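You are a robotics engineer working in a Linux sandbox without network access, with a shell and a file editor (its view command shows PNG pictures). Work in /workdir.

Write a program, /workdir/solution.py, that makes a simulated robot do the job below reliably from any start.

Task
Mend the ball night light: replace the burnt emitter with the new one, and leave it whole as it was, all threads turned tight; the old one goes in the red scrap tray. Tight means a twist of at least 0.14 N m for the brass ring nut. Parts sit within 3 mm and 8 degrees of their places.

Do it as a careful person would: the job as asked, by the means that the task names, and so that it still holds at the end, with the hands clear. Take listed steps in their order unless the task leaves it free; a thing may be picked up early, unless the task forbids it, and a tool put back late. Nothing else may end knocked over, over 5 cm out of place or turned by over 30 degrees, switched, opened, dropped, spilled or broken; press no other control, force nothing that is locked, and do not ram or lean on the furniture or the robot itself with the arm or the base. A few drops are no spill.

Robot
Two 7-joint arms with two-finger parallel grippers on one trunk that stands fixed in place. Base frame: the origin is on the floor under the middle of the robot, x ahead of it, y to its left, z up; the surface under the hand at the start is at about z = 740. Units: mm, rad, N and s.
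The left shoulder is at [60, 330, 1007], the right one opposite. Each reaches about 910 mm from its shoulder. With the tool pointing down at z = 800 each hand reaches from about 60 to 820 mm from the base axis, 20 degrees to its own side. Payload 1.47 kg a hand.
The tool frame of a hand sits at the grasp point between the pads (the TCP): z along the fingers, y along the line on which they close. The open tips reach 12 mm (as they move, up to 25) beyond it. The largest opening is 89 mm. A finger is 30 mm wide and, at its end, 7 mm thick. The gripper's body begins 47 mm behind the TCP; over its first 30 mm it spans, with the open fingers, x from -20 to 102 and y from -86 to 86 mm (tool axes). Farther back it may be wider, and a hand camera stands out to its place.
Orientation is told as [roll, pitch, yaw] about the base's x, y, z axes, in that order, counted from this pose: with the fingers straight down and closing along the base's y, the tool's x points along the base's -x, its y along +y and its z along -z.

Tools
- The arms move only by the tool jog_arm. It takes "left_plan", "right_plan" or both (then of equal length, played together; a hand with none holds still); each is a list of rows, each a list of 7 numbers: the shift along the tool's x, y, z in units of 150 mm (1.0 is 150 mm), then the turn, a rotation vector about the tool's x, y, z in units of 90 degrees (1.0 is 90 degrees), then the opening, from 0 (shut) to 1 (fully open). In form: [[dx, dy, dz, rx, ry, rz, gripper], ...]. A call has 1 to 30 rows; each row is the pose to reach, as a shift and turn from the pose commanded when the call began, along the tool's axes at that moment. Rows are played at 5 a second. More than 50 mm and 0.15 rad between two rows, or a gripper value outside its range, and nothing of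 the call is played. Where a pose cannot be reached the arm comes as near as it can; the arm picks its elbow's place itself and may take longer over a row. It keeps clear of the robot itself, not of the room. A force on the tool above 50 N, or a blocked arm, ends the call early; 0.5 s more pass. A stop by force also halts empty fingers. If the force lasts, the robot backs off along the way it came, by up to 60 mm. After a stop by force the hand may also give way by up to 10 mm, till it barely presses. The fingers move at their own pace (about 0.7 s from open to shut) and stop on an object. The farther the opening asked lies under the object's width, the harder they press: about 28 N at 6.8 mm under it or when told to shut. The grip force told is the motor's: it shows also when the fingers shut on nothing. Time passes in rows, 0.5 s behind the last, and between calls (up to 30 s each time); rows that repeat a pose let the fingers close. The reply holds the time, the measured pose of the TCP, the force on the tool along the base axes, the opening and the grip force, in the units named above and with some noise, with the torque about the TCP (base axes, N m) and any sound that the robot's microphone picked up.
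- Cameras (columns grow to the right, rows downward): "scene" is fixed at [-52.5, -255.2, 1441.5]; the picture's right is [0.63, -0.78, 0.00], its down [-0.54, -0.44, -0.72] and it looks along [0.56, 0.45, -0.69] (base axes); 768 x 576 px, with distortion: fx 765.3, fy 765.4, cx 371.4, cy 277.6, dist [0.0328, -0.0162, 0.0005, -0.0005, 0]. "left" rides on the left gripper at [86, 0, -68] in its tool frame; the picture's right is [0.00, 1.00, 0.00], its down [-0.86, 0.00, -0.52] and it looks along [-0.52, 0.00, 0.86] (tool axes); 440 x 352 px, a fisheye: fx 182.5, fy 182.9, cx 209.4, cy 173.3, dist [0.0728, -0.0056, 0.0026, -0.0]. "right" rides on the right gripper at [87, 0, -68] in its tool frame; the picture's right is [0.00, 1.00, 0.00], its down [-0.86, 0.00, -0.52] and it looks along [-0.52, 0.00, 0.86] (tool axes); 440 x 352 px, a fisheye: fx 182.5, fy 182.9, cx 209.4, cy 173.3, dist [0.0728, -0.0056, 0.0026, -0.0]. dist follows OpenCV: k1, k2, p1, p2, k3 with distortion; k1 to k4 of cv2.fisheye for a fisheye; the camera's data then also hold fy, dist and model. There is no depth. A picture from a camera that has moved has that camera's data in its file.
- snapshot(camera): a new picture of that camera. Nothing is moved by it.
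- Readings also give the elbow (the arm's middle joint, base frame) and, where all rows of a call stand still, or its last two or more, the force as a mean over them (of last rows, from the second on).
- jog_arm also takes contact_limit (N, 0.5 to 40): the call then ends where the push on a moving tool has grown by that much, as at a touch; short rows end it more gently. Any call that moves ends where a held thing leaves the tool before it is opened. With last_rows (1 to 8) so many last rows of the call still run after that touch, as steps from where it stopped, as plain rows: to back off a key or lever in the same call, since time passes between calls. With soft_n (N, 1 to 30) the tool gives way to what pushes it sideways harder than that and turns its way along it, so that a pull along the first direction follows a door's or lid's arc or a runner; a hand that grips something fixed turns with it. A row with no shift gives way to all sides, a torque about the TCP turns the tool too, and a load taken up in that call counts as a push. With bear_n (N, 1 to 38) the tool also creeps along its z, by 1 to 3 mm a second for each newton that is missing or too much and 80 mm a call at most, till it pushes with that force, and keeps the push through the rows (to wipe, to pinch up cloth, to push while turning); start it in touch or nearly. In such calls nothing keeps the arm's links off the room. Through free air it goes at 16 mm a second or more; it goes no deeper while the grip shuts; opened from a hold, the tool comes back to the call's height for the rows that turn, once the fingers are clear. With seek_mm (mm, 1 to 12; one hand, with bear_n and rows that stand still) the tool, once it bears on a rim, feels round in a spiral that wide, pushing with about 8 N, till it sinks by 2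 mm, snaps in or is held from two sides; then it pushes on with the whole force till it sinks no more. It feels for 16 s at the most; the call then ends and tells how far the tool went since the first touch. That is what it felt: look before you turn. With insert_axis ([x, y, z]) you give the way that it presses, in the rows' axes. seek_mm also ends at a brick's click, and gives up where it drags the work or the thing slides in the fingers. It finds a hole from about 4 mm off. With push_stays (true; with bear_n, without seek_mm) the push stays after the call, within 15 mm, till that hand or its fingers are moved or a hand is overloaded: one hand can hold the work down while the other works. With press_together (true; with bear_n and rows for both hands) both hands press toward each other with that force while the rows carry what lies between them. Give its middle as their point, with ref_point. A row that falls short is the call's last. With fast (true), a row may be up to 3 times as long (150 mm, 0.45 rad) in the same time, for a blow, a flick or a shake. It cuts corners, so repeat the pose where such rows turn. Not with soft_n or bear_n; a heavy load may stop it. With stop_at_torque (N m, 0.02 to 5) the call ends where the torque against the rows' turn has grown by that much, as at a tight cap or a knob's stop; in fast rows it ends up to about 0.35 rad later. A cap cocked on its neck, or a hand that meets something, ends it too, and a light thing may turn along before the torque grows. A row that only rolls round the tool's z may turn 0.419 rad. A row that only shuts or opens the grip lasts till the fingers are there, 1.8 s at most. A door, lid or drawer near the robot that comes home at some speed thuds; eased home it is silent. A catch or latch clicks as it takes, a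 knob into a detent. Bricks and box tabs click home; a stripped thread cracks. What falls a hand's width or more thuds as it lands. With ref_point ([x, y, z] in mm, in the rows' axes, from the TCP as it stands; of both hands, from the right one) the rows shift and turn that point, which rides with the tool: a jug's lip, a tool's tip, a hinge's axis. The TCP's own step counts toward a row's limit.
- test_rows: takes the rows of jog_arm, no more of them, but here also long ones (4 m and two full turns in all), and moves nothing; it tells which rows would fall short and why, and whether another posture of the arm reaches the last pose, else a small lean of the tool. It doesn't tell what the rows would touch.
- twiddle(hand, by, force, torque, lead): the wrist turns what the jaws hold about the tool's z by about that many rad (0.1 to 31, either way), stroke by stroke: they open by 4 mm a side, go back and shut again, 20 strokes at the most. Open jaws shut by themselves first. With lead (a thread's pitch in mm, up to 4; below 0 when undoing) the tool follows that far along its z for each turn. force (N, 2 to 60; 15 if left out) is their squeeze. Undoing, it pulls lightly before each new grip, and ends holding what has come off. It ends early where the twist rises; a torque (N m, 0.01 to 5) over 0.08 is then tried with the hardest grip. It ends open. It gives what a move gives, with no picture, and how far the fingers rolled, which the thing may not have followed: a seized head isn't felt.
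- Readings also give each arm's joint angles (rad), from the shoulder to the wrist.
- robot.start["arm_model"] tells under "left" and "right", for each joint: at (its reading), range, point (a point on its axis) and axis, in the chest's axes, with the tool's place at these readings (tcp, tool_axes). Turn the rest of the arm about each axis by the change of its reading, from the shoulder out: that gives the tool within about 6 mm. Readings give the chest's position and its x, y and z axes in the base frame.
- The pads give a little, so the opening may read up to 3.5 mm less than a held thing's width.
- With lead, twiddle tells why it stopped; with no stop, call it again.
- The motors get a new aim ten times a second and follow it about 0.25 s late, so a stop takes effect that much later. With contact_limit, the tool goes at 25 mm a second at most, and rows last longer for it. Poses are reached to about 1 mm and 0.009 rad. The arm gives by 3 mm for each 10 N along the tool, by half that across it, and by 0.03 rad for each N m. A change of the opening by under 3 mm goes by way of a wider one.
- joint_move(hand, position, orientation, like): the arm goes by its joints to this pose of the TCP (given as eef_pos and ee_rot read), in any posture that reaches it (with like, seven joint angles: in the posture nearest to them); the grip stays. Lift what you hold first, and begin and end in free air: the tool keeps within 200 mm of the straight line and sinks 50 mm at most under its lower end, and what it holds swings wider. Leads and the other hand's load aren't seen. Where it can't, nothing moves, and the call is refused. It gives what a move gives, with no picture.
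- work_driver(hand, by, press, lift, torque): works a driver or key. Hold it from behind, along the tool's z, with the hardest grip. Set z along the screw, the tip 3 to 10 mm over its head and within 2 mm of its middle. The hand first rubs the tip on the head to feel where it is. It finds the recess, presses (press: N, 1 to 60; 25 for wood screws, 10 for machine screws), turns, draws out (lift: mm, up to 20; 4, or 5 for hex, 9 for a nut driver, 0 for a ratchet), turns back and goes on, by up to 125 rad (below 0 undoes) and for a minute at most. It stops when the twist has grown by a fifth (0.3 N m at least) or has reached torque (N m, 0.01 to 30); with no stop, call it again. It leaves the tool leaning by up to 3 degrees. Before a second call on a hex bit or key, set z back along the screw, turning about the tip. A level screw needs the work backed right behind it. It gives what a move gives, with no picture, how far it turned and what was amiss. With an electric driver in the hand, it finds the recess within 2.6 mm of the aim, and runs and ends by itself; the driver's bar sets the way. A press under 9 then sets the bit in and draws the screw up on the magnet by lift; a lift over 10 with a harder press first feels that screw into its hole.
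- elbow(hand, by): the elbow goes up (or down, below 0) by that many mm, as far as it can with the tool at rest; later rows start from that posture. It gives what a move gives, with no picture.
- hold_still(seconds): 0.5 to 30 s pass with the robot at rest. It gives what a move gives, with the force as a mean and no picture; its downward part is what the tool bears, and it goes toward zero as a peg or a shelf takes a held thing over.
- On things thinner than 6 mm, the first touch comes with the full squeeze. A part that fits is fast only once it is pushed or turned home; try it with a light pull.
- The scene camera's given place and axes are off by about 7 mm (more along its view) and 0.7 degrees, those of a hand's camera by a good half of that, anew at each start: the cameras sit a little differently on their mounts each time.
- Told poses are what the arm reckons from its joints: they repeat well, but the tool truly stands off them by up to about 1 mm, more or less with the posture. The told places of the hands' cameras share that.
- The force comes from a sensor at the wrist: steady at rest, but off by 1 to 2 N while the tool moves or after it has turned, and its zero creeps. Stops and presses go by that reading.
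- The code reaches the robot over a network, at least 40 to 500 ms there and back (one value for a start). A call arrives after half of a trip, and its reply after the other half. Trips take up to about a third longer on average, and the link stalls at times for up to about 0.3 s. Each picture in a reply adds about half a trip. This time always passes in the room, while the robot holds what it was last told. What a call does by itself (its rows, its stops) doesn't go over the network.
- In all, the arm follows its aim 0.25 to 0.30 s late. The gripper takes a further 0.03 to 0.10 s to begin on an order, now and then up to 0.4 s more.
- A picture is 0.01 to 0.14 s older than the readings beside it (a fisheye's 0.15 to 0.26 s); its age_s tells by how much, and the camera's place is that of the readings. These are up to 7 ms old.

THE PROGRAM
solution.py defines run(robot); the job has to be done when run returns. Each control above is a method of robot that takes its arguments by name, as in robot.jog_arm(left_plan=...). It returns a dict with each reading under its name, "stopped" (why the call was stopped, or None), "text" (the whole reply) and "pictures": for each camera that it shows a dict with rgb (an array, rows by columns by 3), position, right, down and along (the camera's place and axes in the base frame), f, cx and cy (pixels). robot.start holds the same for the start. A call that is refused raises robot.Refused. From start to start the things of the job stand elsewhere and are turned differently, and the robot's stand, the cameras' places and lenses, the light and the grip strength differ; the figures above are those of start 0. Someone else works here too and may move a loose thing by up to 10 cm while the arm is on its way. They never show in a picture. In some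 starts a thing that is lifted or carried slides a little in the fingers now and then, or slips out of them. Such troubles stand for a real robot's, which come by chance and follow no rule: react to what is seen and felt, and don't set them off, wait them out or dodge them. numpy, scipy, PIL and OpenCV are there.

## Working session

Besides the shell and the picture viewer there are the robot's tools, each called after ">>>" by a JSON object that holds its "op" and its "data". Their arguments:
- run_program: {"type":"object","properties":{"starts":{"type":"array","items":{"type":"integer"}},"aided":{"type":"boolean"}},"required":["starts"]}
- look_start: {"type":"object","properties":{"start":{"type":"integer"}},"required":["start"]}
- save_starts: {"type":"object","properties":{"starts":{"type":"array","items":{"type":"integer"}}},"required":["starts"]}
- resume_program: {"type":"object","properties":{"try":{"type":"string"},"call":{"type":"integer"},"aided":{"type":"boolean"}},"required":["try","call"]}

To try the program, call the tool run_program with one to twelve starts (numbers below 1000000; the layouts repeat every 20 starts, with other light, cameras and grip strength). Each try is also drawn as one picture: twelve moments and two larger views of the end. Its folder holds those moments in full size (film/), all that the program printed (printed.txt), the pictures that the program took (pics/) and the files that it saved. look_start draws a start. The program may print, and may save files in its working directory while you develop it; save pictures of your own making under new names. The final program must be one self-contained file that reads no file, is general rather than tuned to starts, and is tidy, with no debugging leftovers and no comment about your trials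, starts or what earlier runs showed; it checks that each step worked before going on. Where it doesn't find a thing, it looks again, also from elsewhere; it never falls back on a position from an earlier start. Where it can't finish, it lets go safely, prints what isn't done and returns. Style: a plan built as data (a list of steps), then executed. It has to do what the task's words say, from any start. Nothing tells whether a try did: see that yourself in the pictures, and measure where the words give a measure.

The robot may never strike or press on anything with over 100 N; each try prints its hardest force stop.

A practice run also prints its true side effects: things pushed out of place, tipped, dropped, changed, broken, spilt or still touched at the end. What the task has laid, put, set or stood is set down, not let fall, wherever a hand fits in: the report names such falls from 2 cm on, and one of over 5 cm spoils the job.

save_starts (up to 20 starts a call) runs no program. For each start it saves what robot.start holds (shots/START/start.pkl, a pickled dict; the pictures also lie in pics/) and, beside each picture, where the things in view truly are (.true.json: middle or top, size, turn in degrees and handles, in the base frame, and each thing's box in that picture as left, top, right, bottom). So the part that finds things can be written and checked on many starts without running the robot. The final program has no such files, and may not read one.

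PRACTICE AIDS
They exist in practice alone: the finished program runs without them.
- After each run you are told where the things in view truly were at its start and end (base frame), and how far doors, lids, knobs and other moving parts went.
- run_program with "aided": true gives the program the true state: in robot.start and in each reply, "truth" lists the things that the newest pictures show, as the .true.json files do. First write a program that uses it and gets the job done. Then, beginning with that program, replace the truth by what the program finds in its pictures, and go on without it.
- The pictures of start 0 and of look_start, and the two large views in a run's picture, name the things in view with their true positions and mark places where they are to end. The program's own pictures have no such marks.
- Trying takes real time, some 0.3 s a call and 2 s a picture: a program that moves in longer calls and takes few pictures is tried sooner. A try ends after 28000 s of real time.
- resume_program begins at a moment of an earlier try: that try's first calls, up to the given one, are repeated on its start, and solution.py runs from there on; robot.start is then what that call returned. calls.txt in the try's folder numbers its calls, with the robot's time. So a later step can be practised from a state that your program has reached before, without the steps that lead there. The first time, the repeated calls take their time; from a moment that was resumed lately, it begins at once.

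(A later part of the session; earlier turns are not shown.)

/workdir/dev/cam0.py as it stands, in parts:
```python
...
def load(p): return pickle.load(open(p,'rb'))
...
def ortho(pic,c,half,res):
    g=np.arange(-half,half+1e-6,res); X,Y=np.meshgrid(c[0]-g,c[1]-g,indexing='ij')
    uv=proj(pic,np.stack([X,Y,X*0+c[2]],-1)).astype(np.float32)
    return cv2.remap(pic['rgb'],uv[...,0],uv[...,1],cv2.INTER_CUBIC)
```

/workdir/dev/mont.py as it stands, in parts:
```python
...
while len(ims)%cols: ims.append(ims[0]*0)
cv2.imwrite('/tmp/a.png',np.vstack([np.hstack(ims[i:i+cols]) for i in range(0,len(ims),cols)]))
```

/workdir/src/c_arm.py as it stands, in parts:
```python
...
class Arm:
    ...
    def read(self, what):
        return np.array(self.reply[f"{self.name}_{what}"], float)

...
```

```bash
cd /workdir && c(){ awk -v a=$2 -v b=$3 '/^[0-9]/{k=$1} k>=a&&k<=b' runs/018_start$1/log.txt | sed -E 's/ go\/[a-z\/<>]*//; s/^      T/ T/' | cut -c1-140; }; c 30 161 168; c 30 183 194; echo; c 31 174 179; echo; c 27 240 250; echo; c 21 36 52 | grep -v snap
```

```text
161  l t261 322.2,-147.8,827.5 r -0.002,0,0.63 F -0.5,-0.1,-0.4 Tz -0.01 w 43.5 g 0.1 j7 -1.5  
162 snap new_board_hover
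163  l t263.4 323.2,-148.5,770.5 r -0.007,-0.002,0.631 F 0.3,0.7,3.6 Tz 0.01 w 44.0 g 0.3 j7 -1.5  
164  l t265 324.1,-150.9,774.4 r -0.01,0.002,0.632 F 0.7,-1.7,8.4 Tz -0.01 w 16.5 g 1.4 j7 -1.5  
165 snap new_board_grip
 T new 326 -153 747 -23 0 740
166  l t267.3 322,-147.9,778.3 r 0,0,0.632 F -0.4,-0.5,-1.1 Tz -0.01 w 15.9 g 0.0 j7 -1.5  
167  l t269.3 321.9,-147.6,828.1 r 0,0,0.632 F -0.2,-0.2,-0.6 Tz -0.01 w 15.9 g 0.0 j7 -1.5  
168 snap new_lift
 T new 324 -151 747 -23 0 740
183  l t289.5 579,216.7,833.8 r -0.002,-0.001,0.979 F 0.1,0,-0.8 Tz 0.03 w 88.3 g 0.0 j7 -2.1  
184  l t291.1 545.8,167,834.6 r -0.002,-0.002,0.983 F 0.2,-0.1,0.1 Tz 0.03 w 42.1 g 0.1 j7 -2.0  
185 snap lens_board_hover
186  l t293.6 545.6,167.5,774 r -0.002,-0.002,0.983 F -0.4,0,-0.1 Tz 0.03 w 42.1 g 0.0 j7 -2.0  
187  l t294.9 545.5,167.6,774.1 r -0.002,-0.002,0.983 F -0.2,0,-0.1 Tz 0.03 w 14.3 g 0.1 j7 -2.0  
188 snap lens_board_grip
 T lens 461 197 754 -128 0 748
189  l t297.2 545.8,166.7,784.2 r -0.002,-0.002,0.983 F -0.1,0,-0.6 Tz 0.03 w 14.0 g 0.2 j7 -2.0  
190  l t299.1 545.6,166.9,835.8 r -0.002,-0.002,0.983 F -0.1,0.4,-0.4 Tz 0.02 w 14.0 g 0.0 j7 -2.0  
191 snap lens_lift
192  l t301.4 435.7,116.2,835.6 r -0.002,0.005,0.778 F -0.2,0.5,-0.6 Tz 0.03 w 14.0 g 0.0 j7 -1.9  
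193 snap lens_carry
194  l t303.2 436.2,116.3,835.7 r 0,0.005,0.78 F 0.4,0.2,-0.4 Tz 0.04 w 14.0 g 0.0 j7 -1.9  

174 snap new_touch
 T new 455 67 801 -100 1 793
175 go  l t263.3 454.9,66.2,813.8 r 0.002,0,1.356 F -0.8,1.9,9.9 Tz -0.01 w 24.2 g 22.3 j7 -0.5 {'bear_n': 10} ['heard: snap']
176 snap new_bear
 T new 455 67 793 -100 1 786
177  l t265.3 454.9,66.1,813.8 r 0.003,0,1.356 F 0.2,0.1,0 Tz 0.0 w 41.7 g 0.1 j7 -0.5  
178 snap new_rel
179  l t267.1 454.5,66.7,830.7 r 0.003,0,1.356 F 0.1,0.2,0 Tz -0.01 w 41.7 g 0.1 j7 -0.5  
Traceback (most recent call last):
  File "solution.py", line 235, in run
    try: go(S)
         ~~^^^
  File "solution.py", line 300, in go
    fitted.add(NEW); release(NEW)
                     ~~~~~~~^^^^^
  File "solution.py", line 277, in release
    L.jog(opening=p.width + 18); snap(KEY[p] + '_rel'); held[0] = None; L.move(at(L.aim, top() + 35), lean=(0, 0), step=20, rest=1); snap(KE
                                                                        ~~~~~~^^^^^^^^^^^^^^^^^^^^^^^^^^^^^^^^^^^^^^^^^^^^^^^^^^^^^
  File "solution.py", line 173, in move
    raise Trouble(f"the {self.name} arm does not reach {np.round(commanded[:3])}")
<run_path>.Trouble: the left arm does not reach [455.  66. 836.]


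240 go  l t283.1 401.9,94.4,804.4 r 0.002,0.003,0.696 F 0.1,0,0.1 Tz -0.01 w 62.0 g 0.0 j7 -1.8  
241 snap do
242  l t286.1 402.2,94.2,804.8 r -0.002,-0.002,-1.583 F -0.2,0.1,0.4 Tz -0.06 w 62.0 g 0.1 j7 2.2  
243 go  l t287.8 401.6,94.2,804.8 r -0.002,-0.002,-1.585 F -0.3,0,0.3 Tz -0.06 w 51.6 g 28.1 j7 2.2  
244  l t291.4 402.1,93.5,804.2 r -0.003,-0.003,2.698 F -0.1,0,0.3 Tz -0.06 w 51.6 g 27.1 j7 0.2 {'stop_at_torque': 0.1} 
245  l t297 401.3,93.9,803.8 r -0.002,-0.003,1.131 F 0.1,-0.4,-0.5 Tz 0.05 w 51.6 g 27.7 j7 -1.4 {'stop_at_torque': 0.1} ['stopped in row 13
246 go  l t298.2 401.3,93.9,803.8 r -0.004,-0.003,1.073 F 0.1,-0.4,-0.4 Tz 0.08 w 51.6 g 27.3 j7 -1.4  
247 go  l t299.4 401.3,93.9,803.8 r -0.003,-0.003,1.012 F 0.2,-0.4,-0.4 Tz 0.08 w 51.6 g 27.4 j7 -1.5  
248 go  l t300.6 401.3,93.9,803.8 r -0.004,-0.004,0.96 F 0.2,-0.7,-0.6 Tz 0.1 w 51.6 g 28.2 j7 -1.5  
249 go  l t301.9 401.3,93.9,803.8 r -0.003,-0.003,0.899 F 0,-0.7,-0.6 Tz 0.1 w 51.6 g 27.7 j7 -1.6  
250 go  l t303.1 401.2,94,803.8 r -0.003,-0.003,0.836 F 0.2,-0.5,-0.9 Tz 0.1 w 51.6 g 27.4 j7 -1.7  

36  l t49.1 350.1,52.7,799.9 r 0.002,-0.002,0.445 F 0,0.2,0.1 Tz -0.01 w 72.4 g 0.0 j7 -2.2  
37  l t50.4 350.1,52.7,800 r 0.002,-0.001,0.436 F 0,-0.3,0.2 Tz -0.01 w 51.1 g 15.5 j7 -2.2  
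39 go  l t51.5 350.1,52.7,800 r 0.002,-0.001,0.436 F -0.2,-0.2,0.1 Tz -0.01 w 51.1 g 15.8 j7 -2.2  
40 go  l t55.2 350.2,52.7,800.6 r 0.002,0.002,2.487 F 0.7,0.3,0.5 Tz 0.02 w 50.4 g 13.4 j7 -0.5  
41 go  l t58.9 349.9,53.5,801.1 r 0.002,-0.002,-1.742 F -0.4,0.7,0.2 Tz 0.02 w 50.4 g 13.6 j7 1.4  
 T reflector 349 53 803 -104 0 784
 T nut 350 53 784 125 0 776
43 go  l t60.2 350,53.5,800.1 r 0.002,-0.002,-1.742 F -0.1,0.1,0.2 Tz 0.0 w 61.9 g 0.1 j7 1.4  
44 go  l t61.4 350.2,52.8,801.2 r 0.002,-0.002,-1.944 F -0.2,-0.2,-0.1 Tz 0.0 w 61.9 g 0.1 j7 1.2  
45  l t64 349.8,52.5,801.5 r 0.002,-0.001,0.436 F 0.1,0.1,0.1 Tz 0.0 w 61.9 g 0.1 j7 -2.2  
46 go  l t65.2 350.3,53.1,801.3 r 0.002,-0.003,0.44 F 2,1.5,0 Tz -0.04 w 51.1 g 15.9 j7 -2.2  
47 go  l t66.1 350.3,53.1,801.3 r 0.003,-0.003,0.44 F 0.6,2.6,3.4 Tz -0.03 w 51.1 g 16.5 j7 -2.2  
48 go  l t69.8 349.6,53.2,801.7 r 0.003,-0.004,2.487 F -1.5,2.5,4.2 Tz -0.02 w 51.1 g 16.3 j7 -0.5  
49 go  l t73.5 349.9,52.5,802.3 r 0.002,-0.005,-1.749 F -0.3,1,2.8 Tz -0.02 w 51.1 g 16.1 j7 1.4  
 T nut 350 53 785 1 0 777
51 go  l t74.8 350.1,52.3,801.2 r -0.005,0.002,-1.74 F 0.4,-0.2,0 Tz -0.01 w 61.6 g 0.0 j7 1.4  
52 go  l t75.9 350.2,52.6,801.8 r -0.005,0,-1.948 F 0.2,-0.1,0.1 Tz 0.0 w 61.6 g 0.0 j7 1.2  
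```

View /workdir/runs/018_start25/film.png

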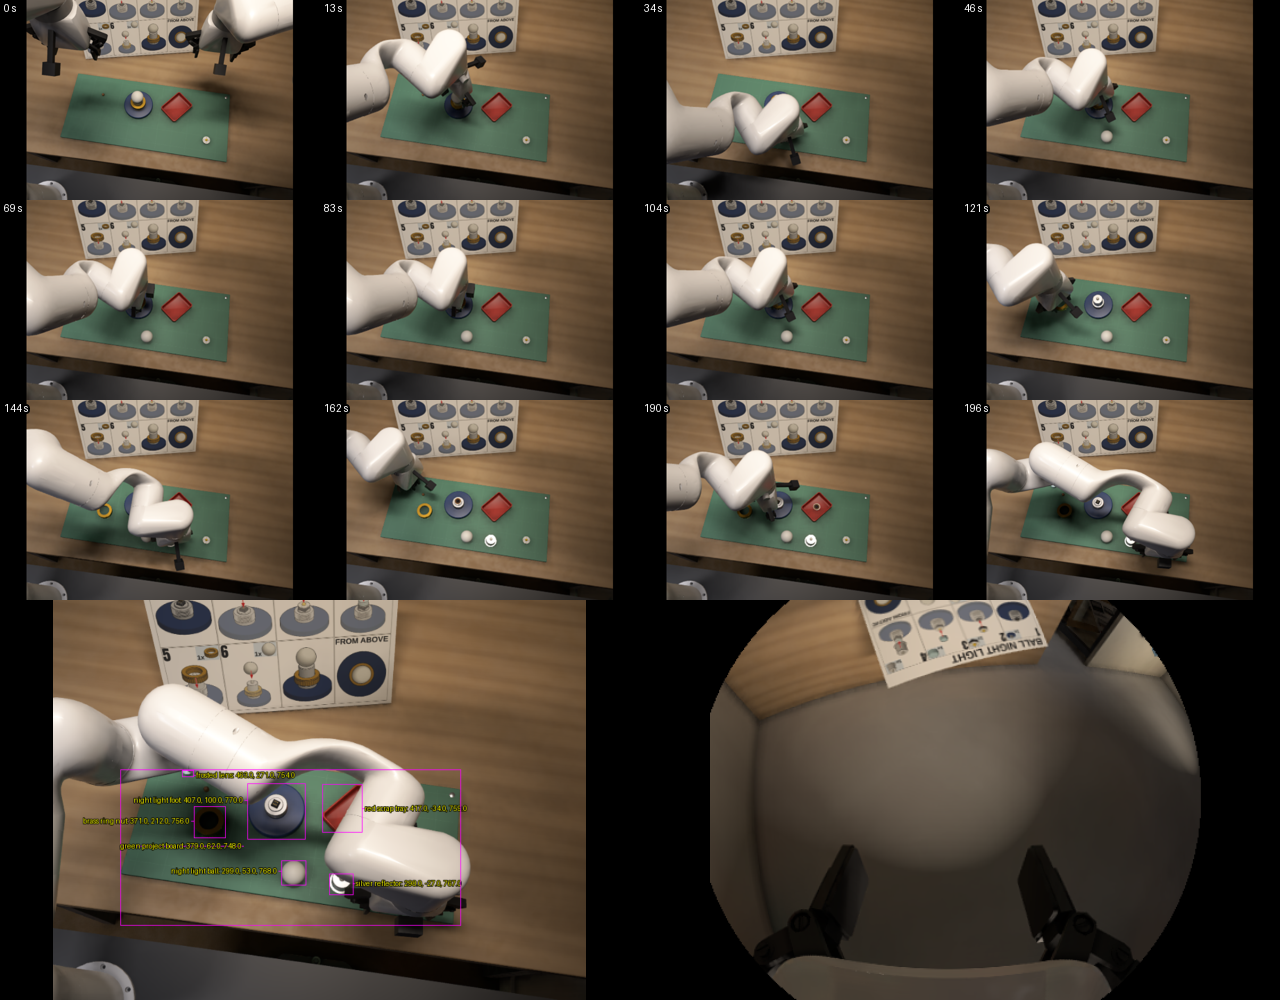

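```bash
cd /workdir && for s in 21 23 26 27 28 29 33 34 36; do echo -n "$s: "; grep -A14 "snap new_low" runs/018_start$s/log.txt | grep -E "^[0-9]+ go|T new" | sed -E 's/^[0-9]+ go[a-z\/]* +l t[0-9.]+ ([-0-9.,]+) r [-0-9.,]+ F [-0-9.]+,[-0-9.]+,([-0-9.]+) .*(snap)?/\1 F\2/; s/ +T new/N/' | tr '\n' '|'; grep -A4 "snap new_left" runs/018_start$s/log.txt | grep -E "^[0-9]+ go" | head -1| awk '{print $5}'; grep -B1 "snap new_left" runs/018_start$s/log.txt | head -1 | awk '{print "      up", $5}';  done; cat runs/018_start31/calls.txt | sed -n '173,182p' | cut -c1-200; for s in 21 23 26 29 30 33 34; do echo "$s $(grep -B8 'snap nut_rel' runs/018_start$s/log.txt | tail -9 | grep Tz | sed -E 's/.* r [-0-9.]+,[-0-9.]+,([-0-9.]+) F [-0-9.]+,[-0-9.]+,([-0-9.]+) Tz ([-0-9.]+).*/\1 F\2 T\3/' | tr '\n' '|') n=$(grep -c stop_at_torque runs/018_start$s/log.txt)"; done
```

```text
21: N 349 53 806 166 1 798|349.5,53.1,820.8 F-0.5|N 349 53 800 166 1 792|349.8,53.3,813.6 F10.2|N 349 53 793 166 0 786|349.8,53.3,813.6 F0.1|348.8,53.4,832.4 F-0.1|490.7,-91.3,834 F0|490.9,-90.9,835.3 F0|490.7,-91.3,834
      up 348.8,53.4,832.4
23: N 391 107 804 37 0 797|391.9,108.1,821.1 F-0.3|N 392 108 800 37 7 791|392.3,108,815.2 F10.3|N 392 108 794 37 6 785|392.2,108.1,815.2 F0|391.7,107.7,832.2 F0|382.4,337.7,833 F0.2|382.4,337.7,833
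      up 391.7,107.7,832.2
26: N 451 64 807 -83 1 799|451.8,63.8,819 F-0.6|N 451 64 799 -83 1 791|451.6,63.6,813.4 F9|N 451 64 793 -83 1 786|451.6,63.6,813.4 F0.1|N 451 64 793 -83 0 786|450.5,64.5,831.5 F-0.1|387,40,832.5 F0.3|387,40,832.5
      up 450.5,64.5,831.5
27: N 402 93 806 67 0 799|402.1,93.3,819.6 F-0.5|N 402 94 799 67 1 792|402.3,93.3,813.6 F8.5|N 402 94 793 68 1 786|402.2,93.3,813.6 F0|402,93.4,831.6 F-0.1|449.2,294.3,833.1 F-0.4|449.2,294.3,833.1
      up 402,93.4,831.6
28: N 501 27 806 67 0 798|500.9,27.3,821 F-0.2|N 501 27 800 67 1 793|501.1,27.6,814.3 F10|N 501 27 793 67 1 786|501,27.6,814.3 F-0.3|N 501 27 793 67 0 786|500.8,27,831.1 F-0.1|562.3,-62,831.6 F-0.1|562.3,-62,831.6
      up 500.8,27,831.1
29: N 374 99 807 -10 3 799|374.5,98.9,820 F0.5|N 374 99 800 -10 3 792|374.7,99.1,813.4 F9.4|N 374 99 794 -10 3 786|374.6,99.1,813.4 F0.6|N 374 99 794 -10 2 786|374.3,98.9,832.5 F0.8|450.7,293.9,833.7 F1.1|450.7,293.9,833.7
      up 374.3,98.9,832.5
33: N 443 136 806 -162 1 799|441.8,135,820.7 F-0.1|N 442 136 800 -163 4 792|441.7,134.7,813.6 F9.7|N 442 135 793 -163 0 786|441.6,134.7,813.6 F0|442.3,134.8,832.2 F-0.2|531.8,60.7,832.9 F-0.4|531.8,60.7,832.9
      up 442.3,134.8,832.2
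34: N 371 16 806 68 0 799|371.1,16,819.2 F-0.5|N 371 16 799 68 0 791|371.3,15.7,814 F9|N 371 16 793 68 0 786|371.3,15.7,814 F0.1|370.9,16.4,831.3 F-0.1|455,169.4,832.9 F0|455.7,169.2,833.1 F0.2|455,169.4,832.9
      up 370.9,16.4,831.3
36: N 534 97 806 -56 0 799|532,97.3,820.6 F-0.2|N 533 97 800 -56 1 793|532.2,97.1,813.6 F10.6|N 533 97 793 -56 3 785|532.2,97.1,813.7 F0|N 533 97 794 -56 3 786|533.4,97.5,831 F0|173 260.1 s jog_arm
174 260.3 s snapshot
175 263.3 s jog_arm
176 263.5 s snapshot
177 265.3 s jog_arm
178 265.6 s snapshot
179 267.1 s jog_arm
180 267.4 s snapshot
181 267.7 s snapshot
21 -1.751 F-0.4 T0.0|2.527 F1.4 T0.0|1.726 F-0.2 T-0.07|1.676 F0.1 T0.18|1.616 F-0.3 T0.2|1.555 F0.1 T0.18|1.498 F-0.2 T0.24|1.489 F-0.4 T-0.01| n=10
23 -1.569 F0.2 T-0.01|-1.574 F0.8 T0.01|2.71 F1.6 T0.03|2.093 F0.1 T-0.16|2.044 F-0.4 T0.16|1.984 F-0.1 T0.19|1.927 F0.2 T0.23|1.918 F0 T-0.01| n=10
26 2.105 F2.5 T0.13|2.042 F2.8 T0.17|1.981 F3 T0.16|1.918 F2.6 T0.03|1.866 F0.3 T0.17|1.801 F0.7 T0.2|1.745 F0.2 T0.23|1.737 F0 T0.0| n=10
29 -1.621 F0.1 T-0.01|-1.625 F-0.1 T0.0|2.66 F1.1 T0.03|2.103 F0.2 T-0.07|2.056 F0.1 T0.17|1.997 F0.5 T0.19|1.936 F0.2 T0.22|1.927 F0.1 T0.01| n=10
30 -1.503 F1 T0.04|2.782 F4.6 T0.0|2.243 F0.7 T-0.11|2.194 F-0.1 T0.17|2.133 F0 T0.18|2.073 F0.2 T0.21|2.014 F0.1 T0.23|2.005 F0.1 T0.01| n=10
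33 2.216 F0 T0.01|2.155 F-0.1 T-0.04|2.105 F-0.4 T0.17|2.048 F-0.2 T0.19|1.986 F-0.4 T0.2|1.923 F-0.1 T0.21|1.871 F-0.4 T0.27|1.862 F-0.4 T0.01| n=10
34 2.021 F0.1 T0.02|1.965 F0 T0.13|1.904 F0 T0.2|1.848 F0.2 T0.21|1.785 F0.1 T0.21|1.726 F0.2 T0.2|1.667 F0.2 T0.26|1.658 F0.1 T0.0| n=10
```

```bash
cd /workdir && cat > dev/data.py <<'E'
import json,cv2,numpy as np,glob
def snaps(d):
    o=[json.loads(l) for l in open(d+'/snaps.jsonl')]
    for s in o: s['dir']=d
    return o
def pic(s):
    b=f"{s['dir']}/pics/{s['k']:03d}_{s['cam']}"; p=json.load(open(b+'.json')); p['rgb']=cv2.imread(b+'.png')[:,:,::-1].copy(); return p
def mont(ims,cols,path='/tmp/a.png'):
    h=max(i.shape[0] for i in ims); w=max(i.shape[1] for i in ims)
    ims=[np.pad(i,((0,h-i.shape[0]),(0,w-i.shape[1]),(0,0))) for i in ims]
    while len(ims)%cols: ims.append(ims[0]*0)
    cv2.imwrite(path,np.vstack([np.hstack(ims[i:i+cols]) for i in range(0,len(ims),cols)])[:,:,::-1])
def lab(im,t):
    im=np.ascontiguousarray(np.clip(im,0,255).astype(np.uint8)); cv2.putText(im,t,(3,14),0,0.45,(255,255,0),1); return im
E
python - <<'E'
import sys; sys.path.insert(0,'dev')
from data import *
H={'ball':27,'nut':25,'reflector':30,'lens':27.5,'burnt':28.5,'new':28.5}
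for d in sorted(glob.glob('runs/018*')):
    S=snaps(d); out=[]; prev={}
    for s in S:
        n=s['tag'].split('_')[0]
        if s['tag'].endswith(('_lift','_carry','_low')) and n in s['seen']:
            t=s['T'][n]; e=np.array([t[0]-s['tcp'][0],t[1]-s['tcp'][1],t[5]+H[n]-s['tcp'][2]])
            if abs(e).max()>1.9 or t[4]>2: out.append(f"{s['k']}{s['tag']}{e.round().astype(int).tolist()}t{t[4]}")
        for m,t in s['T'].items():
            if m in prev and m!=n and np.hypot(t[0]-prev[m][0],t[1]-prev[m][1])>6: out.append(f"[{s['k']} {s['tag']} MOVED {m} {t[0]-prev[m][0]:.0f},{t[1]-prev[m][1]:.0f} yaw{t[3]-prev[m][3]:.0f}]")
            if m in prev and m==n and s['tag'].endswith(('_left','_hover','_over')) and np.hypot(t[0]-prev[m][0],t[1]-prev[m][1])>6: out.append(f"[{s['k']} {s['tag']} MOVED {m}]")
        prev=s['T']
    print(d[-2:],' '.join(out))
E
```

```text
21 
23 
25 
26 194lens_carry[0, 1, 2]t0 196lens_low[-1, 0, 2]t0 291ball_lift[0, 1, 3]t1 293ball_carry[0, 1, 2]t1
27 [144 post0 MOVED tray 20,43 yaw-9] [144 post0 MOVED burnt 53,40 yaw18] 192lens_lift[-1, 0, 3]t0 194lens_carry[0, 0, 2]t0 196lens_low[0, 0, 2]t0
28 194lens_carry[0, 0, 3]t0 196lens_low[0, 0, 3]t0
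29 169new_lift[0, 0, 1]t3 171new_carry[0, 0, 1]t3 173new_low[0, 0, 1]t3
30 [143 post0 MOVED tray 3,56 yaw-5] [143 post0 MOVED burnt 0,56 yaw6] 168new_lift[2, -3, -60]t0 170new_carry[-113, -268, -60]t0 172new_low[-112, -267, -58]t0 191lens_lift[-85, 30, -60]t0 193lens_carry[25, 81, -60]t0 195lens_low[25, 81, -60]t0 [284 ball_board_grip MOVED tray -6,16 yaw-5] [284 ball_board_grip MOVED burnt -9,26 yaw-3] 287ball_lift[-1, -2, -9]t18 [287 ball_lift MOVED tray 6,-25 yaw0] [287 ball_lift MOVED burnt 4,-16 yaw2] 289ball_carry[-1, -2, -9]t19 291ball_low[-1, -2, -9]t18 [299 ball_left MOVED ball]
31 25ball_carry[0, 0, -2]t5 27ball_low[0, 1, -1]t5
33 [144 post0 MOVED tray 11,30 yaw1] [152 post4 MOVED burnt 29,-82 yaw263] 194lens_carry[0, -1, 2]t2 196lens_low[-1, -1, 2]t2
34 27ball_low[0, -1, -2]t6 81nut_low[0, 0, -2]t0 191lens_lift[1, 0, 2]t3 193lens_carry[1, 0, 3]t3 195lens_low[0, -1, 3]t3 215reflector_low[0, -1, -2]t0 289ball_lift[0, -1, 4]t0 291ball_carry[-1, -1, 4]t0 293ball_low[0, -1, 4]t0
36 
```

```bash
cd /workdir
cat > /tmp/t3.py <<'E'
import sys; sys.path.insert(0,'dev')
from data import *; from cam0 import *
ims=[]
for d in sorted(glob.glob('runs/018*')):
    for s in snaps(d):
        if s['tag'][:4]=='post' or s['tag'] in('new0','new1','new2','new3'):
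            p=pic(s); t=s['T']['foot' if s['tag'][0]=='p' else 'new']; c=[*t[:2],792 if s['tag'][0]=='p' else t[5]+10]
            im=ortho(p,c,20,0.2).astype(float); im=255*(im/np.percentile(im,99.5))**0.8
            ims.append(lab(im,f"{d[-2:]} {s['tag']} {t[3]%90:.0f} {np.percentile(ortho(p,c,20,0.2),90):.0f}"))
    while len(ims)%9: ims.append(ims[0]*0)
mont(ims[:18]+ims[36:72],9)
E
python /tmp/t3.py
```

```text
Traceback (most recent call last):
  File "/tmp/t3.py", line 7, in <module>
    p=pic(s); t=s['T']['foot' if s['tag'][0]=='p' else 'new']; c=[*t[:2],792 if s['tag'][0]=='p' else t[5]+10]
  File "/workdir/dev/data.py", line 7, in pic
    b=f"{s['dir']}/pics/{s['k']:03d}_{s['cam']}"; p=json.load(open(b+'.json')); p['rgb']=cv2.imread(b+'.png')[:,:,::-1].copy(); return p
                                                              ~~~~^^^^^^^^^^^
FileNotFoundError: [Errno 2] No such file or directory: 'runs/018_start21/pics/144_left.json'
```

View /tmp/a.png

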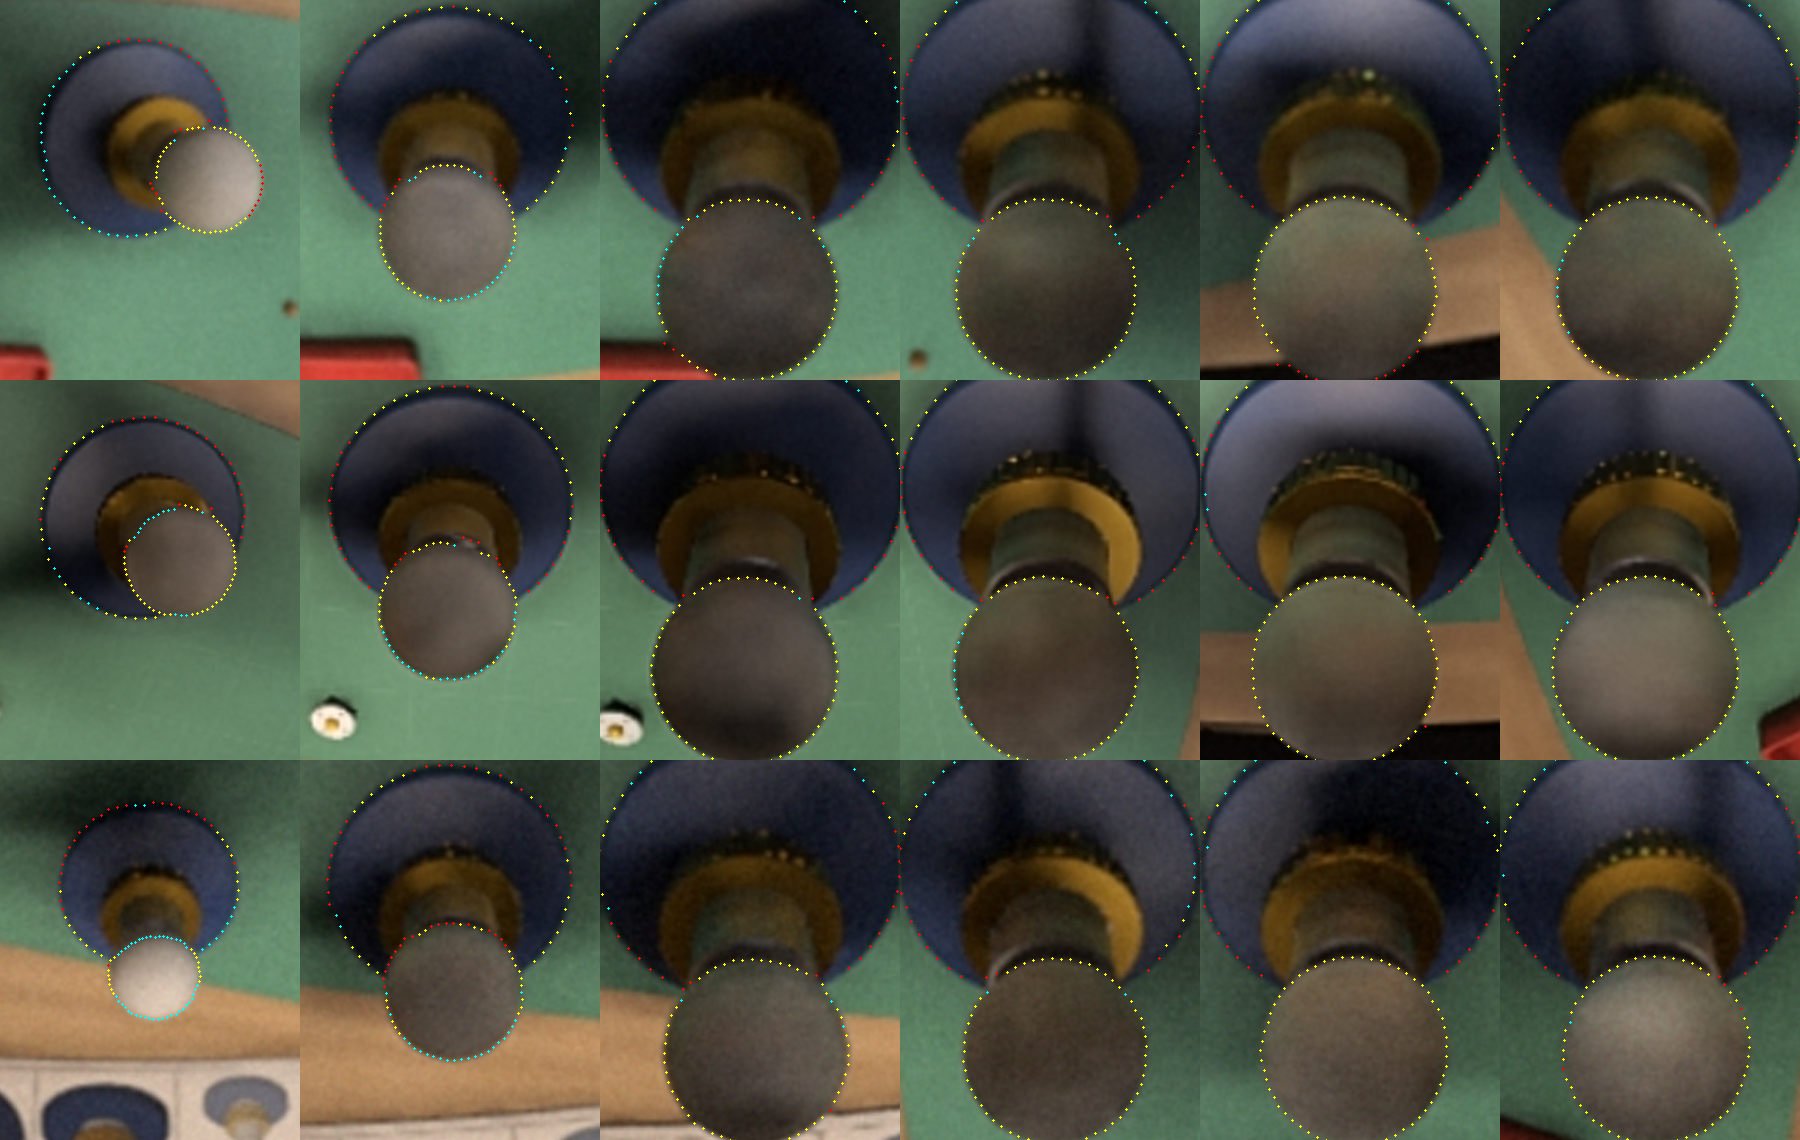

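```bash
cd /workdir && ls runs/018_start21/pics/*.png | xargs -n1 basename | cut -c1-5 | tr '\n' ' '; echo; wc -l runs/018_start21/snaps.jsonl; for d in runs/018*; do ls $d/pics/*.png | wc -l; done | tr '\n' ' '; ls runs/018_start21 ; ls runs/018_start25/pics/*.png | xargs -n1 basename | cut -c1-5 | tr '\n' ' '; df -h /workdir | tail -1; du -sh runs
```

```text
000_l 000_r 000_s 004_l 006_l 008_l 011_l 013_l 016_l 021_l 025_l 028_l 030_l 033_l 036_l 039_l 042_l 046_l 051_l 061_l 072_l 082_l 092_l 096_l 100_l 102_l 106_l 108_l 111_l 115_l 118_l 120_l 122_l 126_l 128_l 131_l 135_l 138_l 140_l 142_l 146_l 148_l 151_l 155_l 158_l 160_l 162_l 166_l 168_l 171_l 173_l 176_l 178_l 180_l 182_l 185_l 187_l 189_l 192_l 196_l 199_l 201_l 203_l 205_l 208_l 210_l 212_l 214_l 217_l 220_l 224_l 226_l 228_l 231_l 233_l 236_l 239_l 242_l 245_l 247_l 249_l 253_l 255_l 257_l 260_l 263_l 267_l 269_l 271_l 274_l 276_l 283_l 290_l 296_l 303_l 314_l 316_l 318_l 321_l 325_l 328_l 330_l 332_l 334_l 336_l 338_l 340_l 342_l 
105 runs/018_start21/snaps.jsonl
108 108 56 108 104 80 108 108 68 108 108 68 calls.txt
film
film.png
log.txt
pics
printed.txt
snaps.jsonl
solution.py
000_l 000_r 000_s 003_l 006_l 008_l 010_l 013_l 015_l 020_l 024_l 027_l 029_l 032_l 035_l 038_l 041_l 045_l 050_l 060_l 070_l 080_l 090_l 093_l 096_l 098_l 102_l 104_l 107_l 111_l 114_l 116_l 118_l 122_l 124_l 127_l 131_l 134_l 136_l 138_l 142_l 144_l 147_l 151_l 154_l 156_l 158_l 162_l 164_l 167_l 169_l 171_l 174_l 176_l 178_l 179_s /dev/vda        252G  2.0G   80G   3% /
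609M	runs
```

```bash
cd /workdir && python - <<'E'
s=open('dev/data.py').read()
s=s.replace("    for s in o: s['dir']=d\n","    F=sorted(glob.glob(d+'/pics/*.png'),key=lambda f:int(f.split('/')[-1].split('_')[0]))[3:]\n    for s,f in zip(o,F): s['dir']=d; s['file']=f[:-4]\n")
s=s.replace('''b=f"{s['dir']}/pics/{s['k']:03d}_{s['cam']}";''',"b=s['file'];")
open('dev/data.py','w').write(s)
E
python /tmp/t3.py
```

```text
(no output)
```

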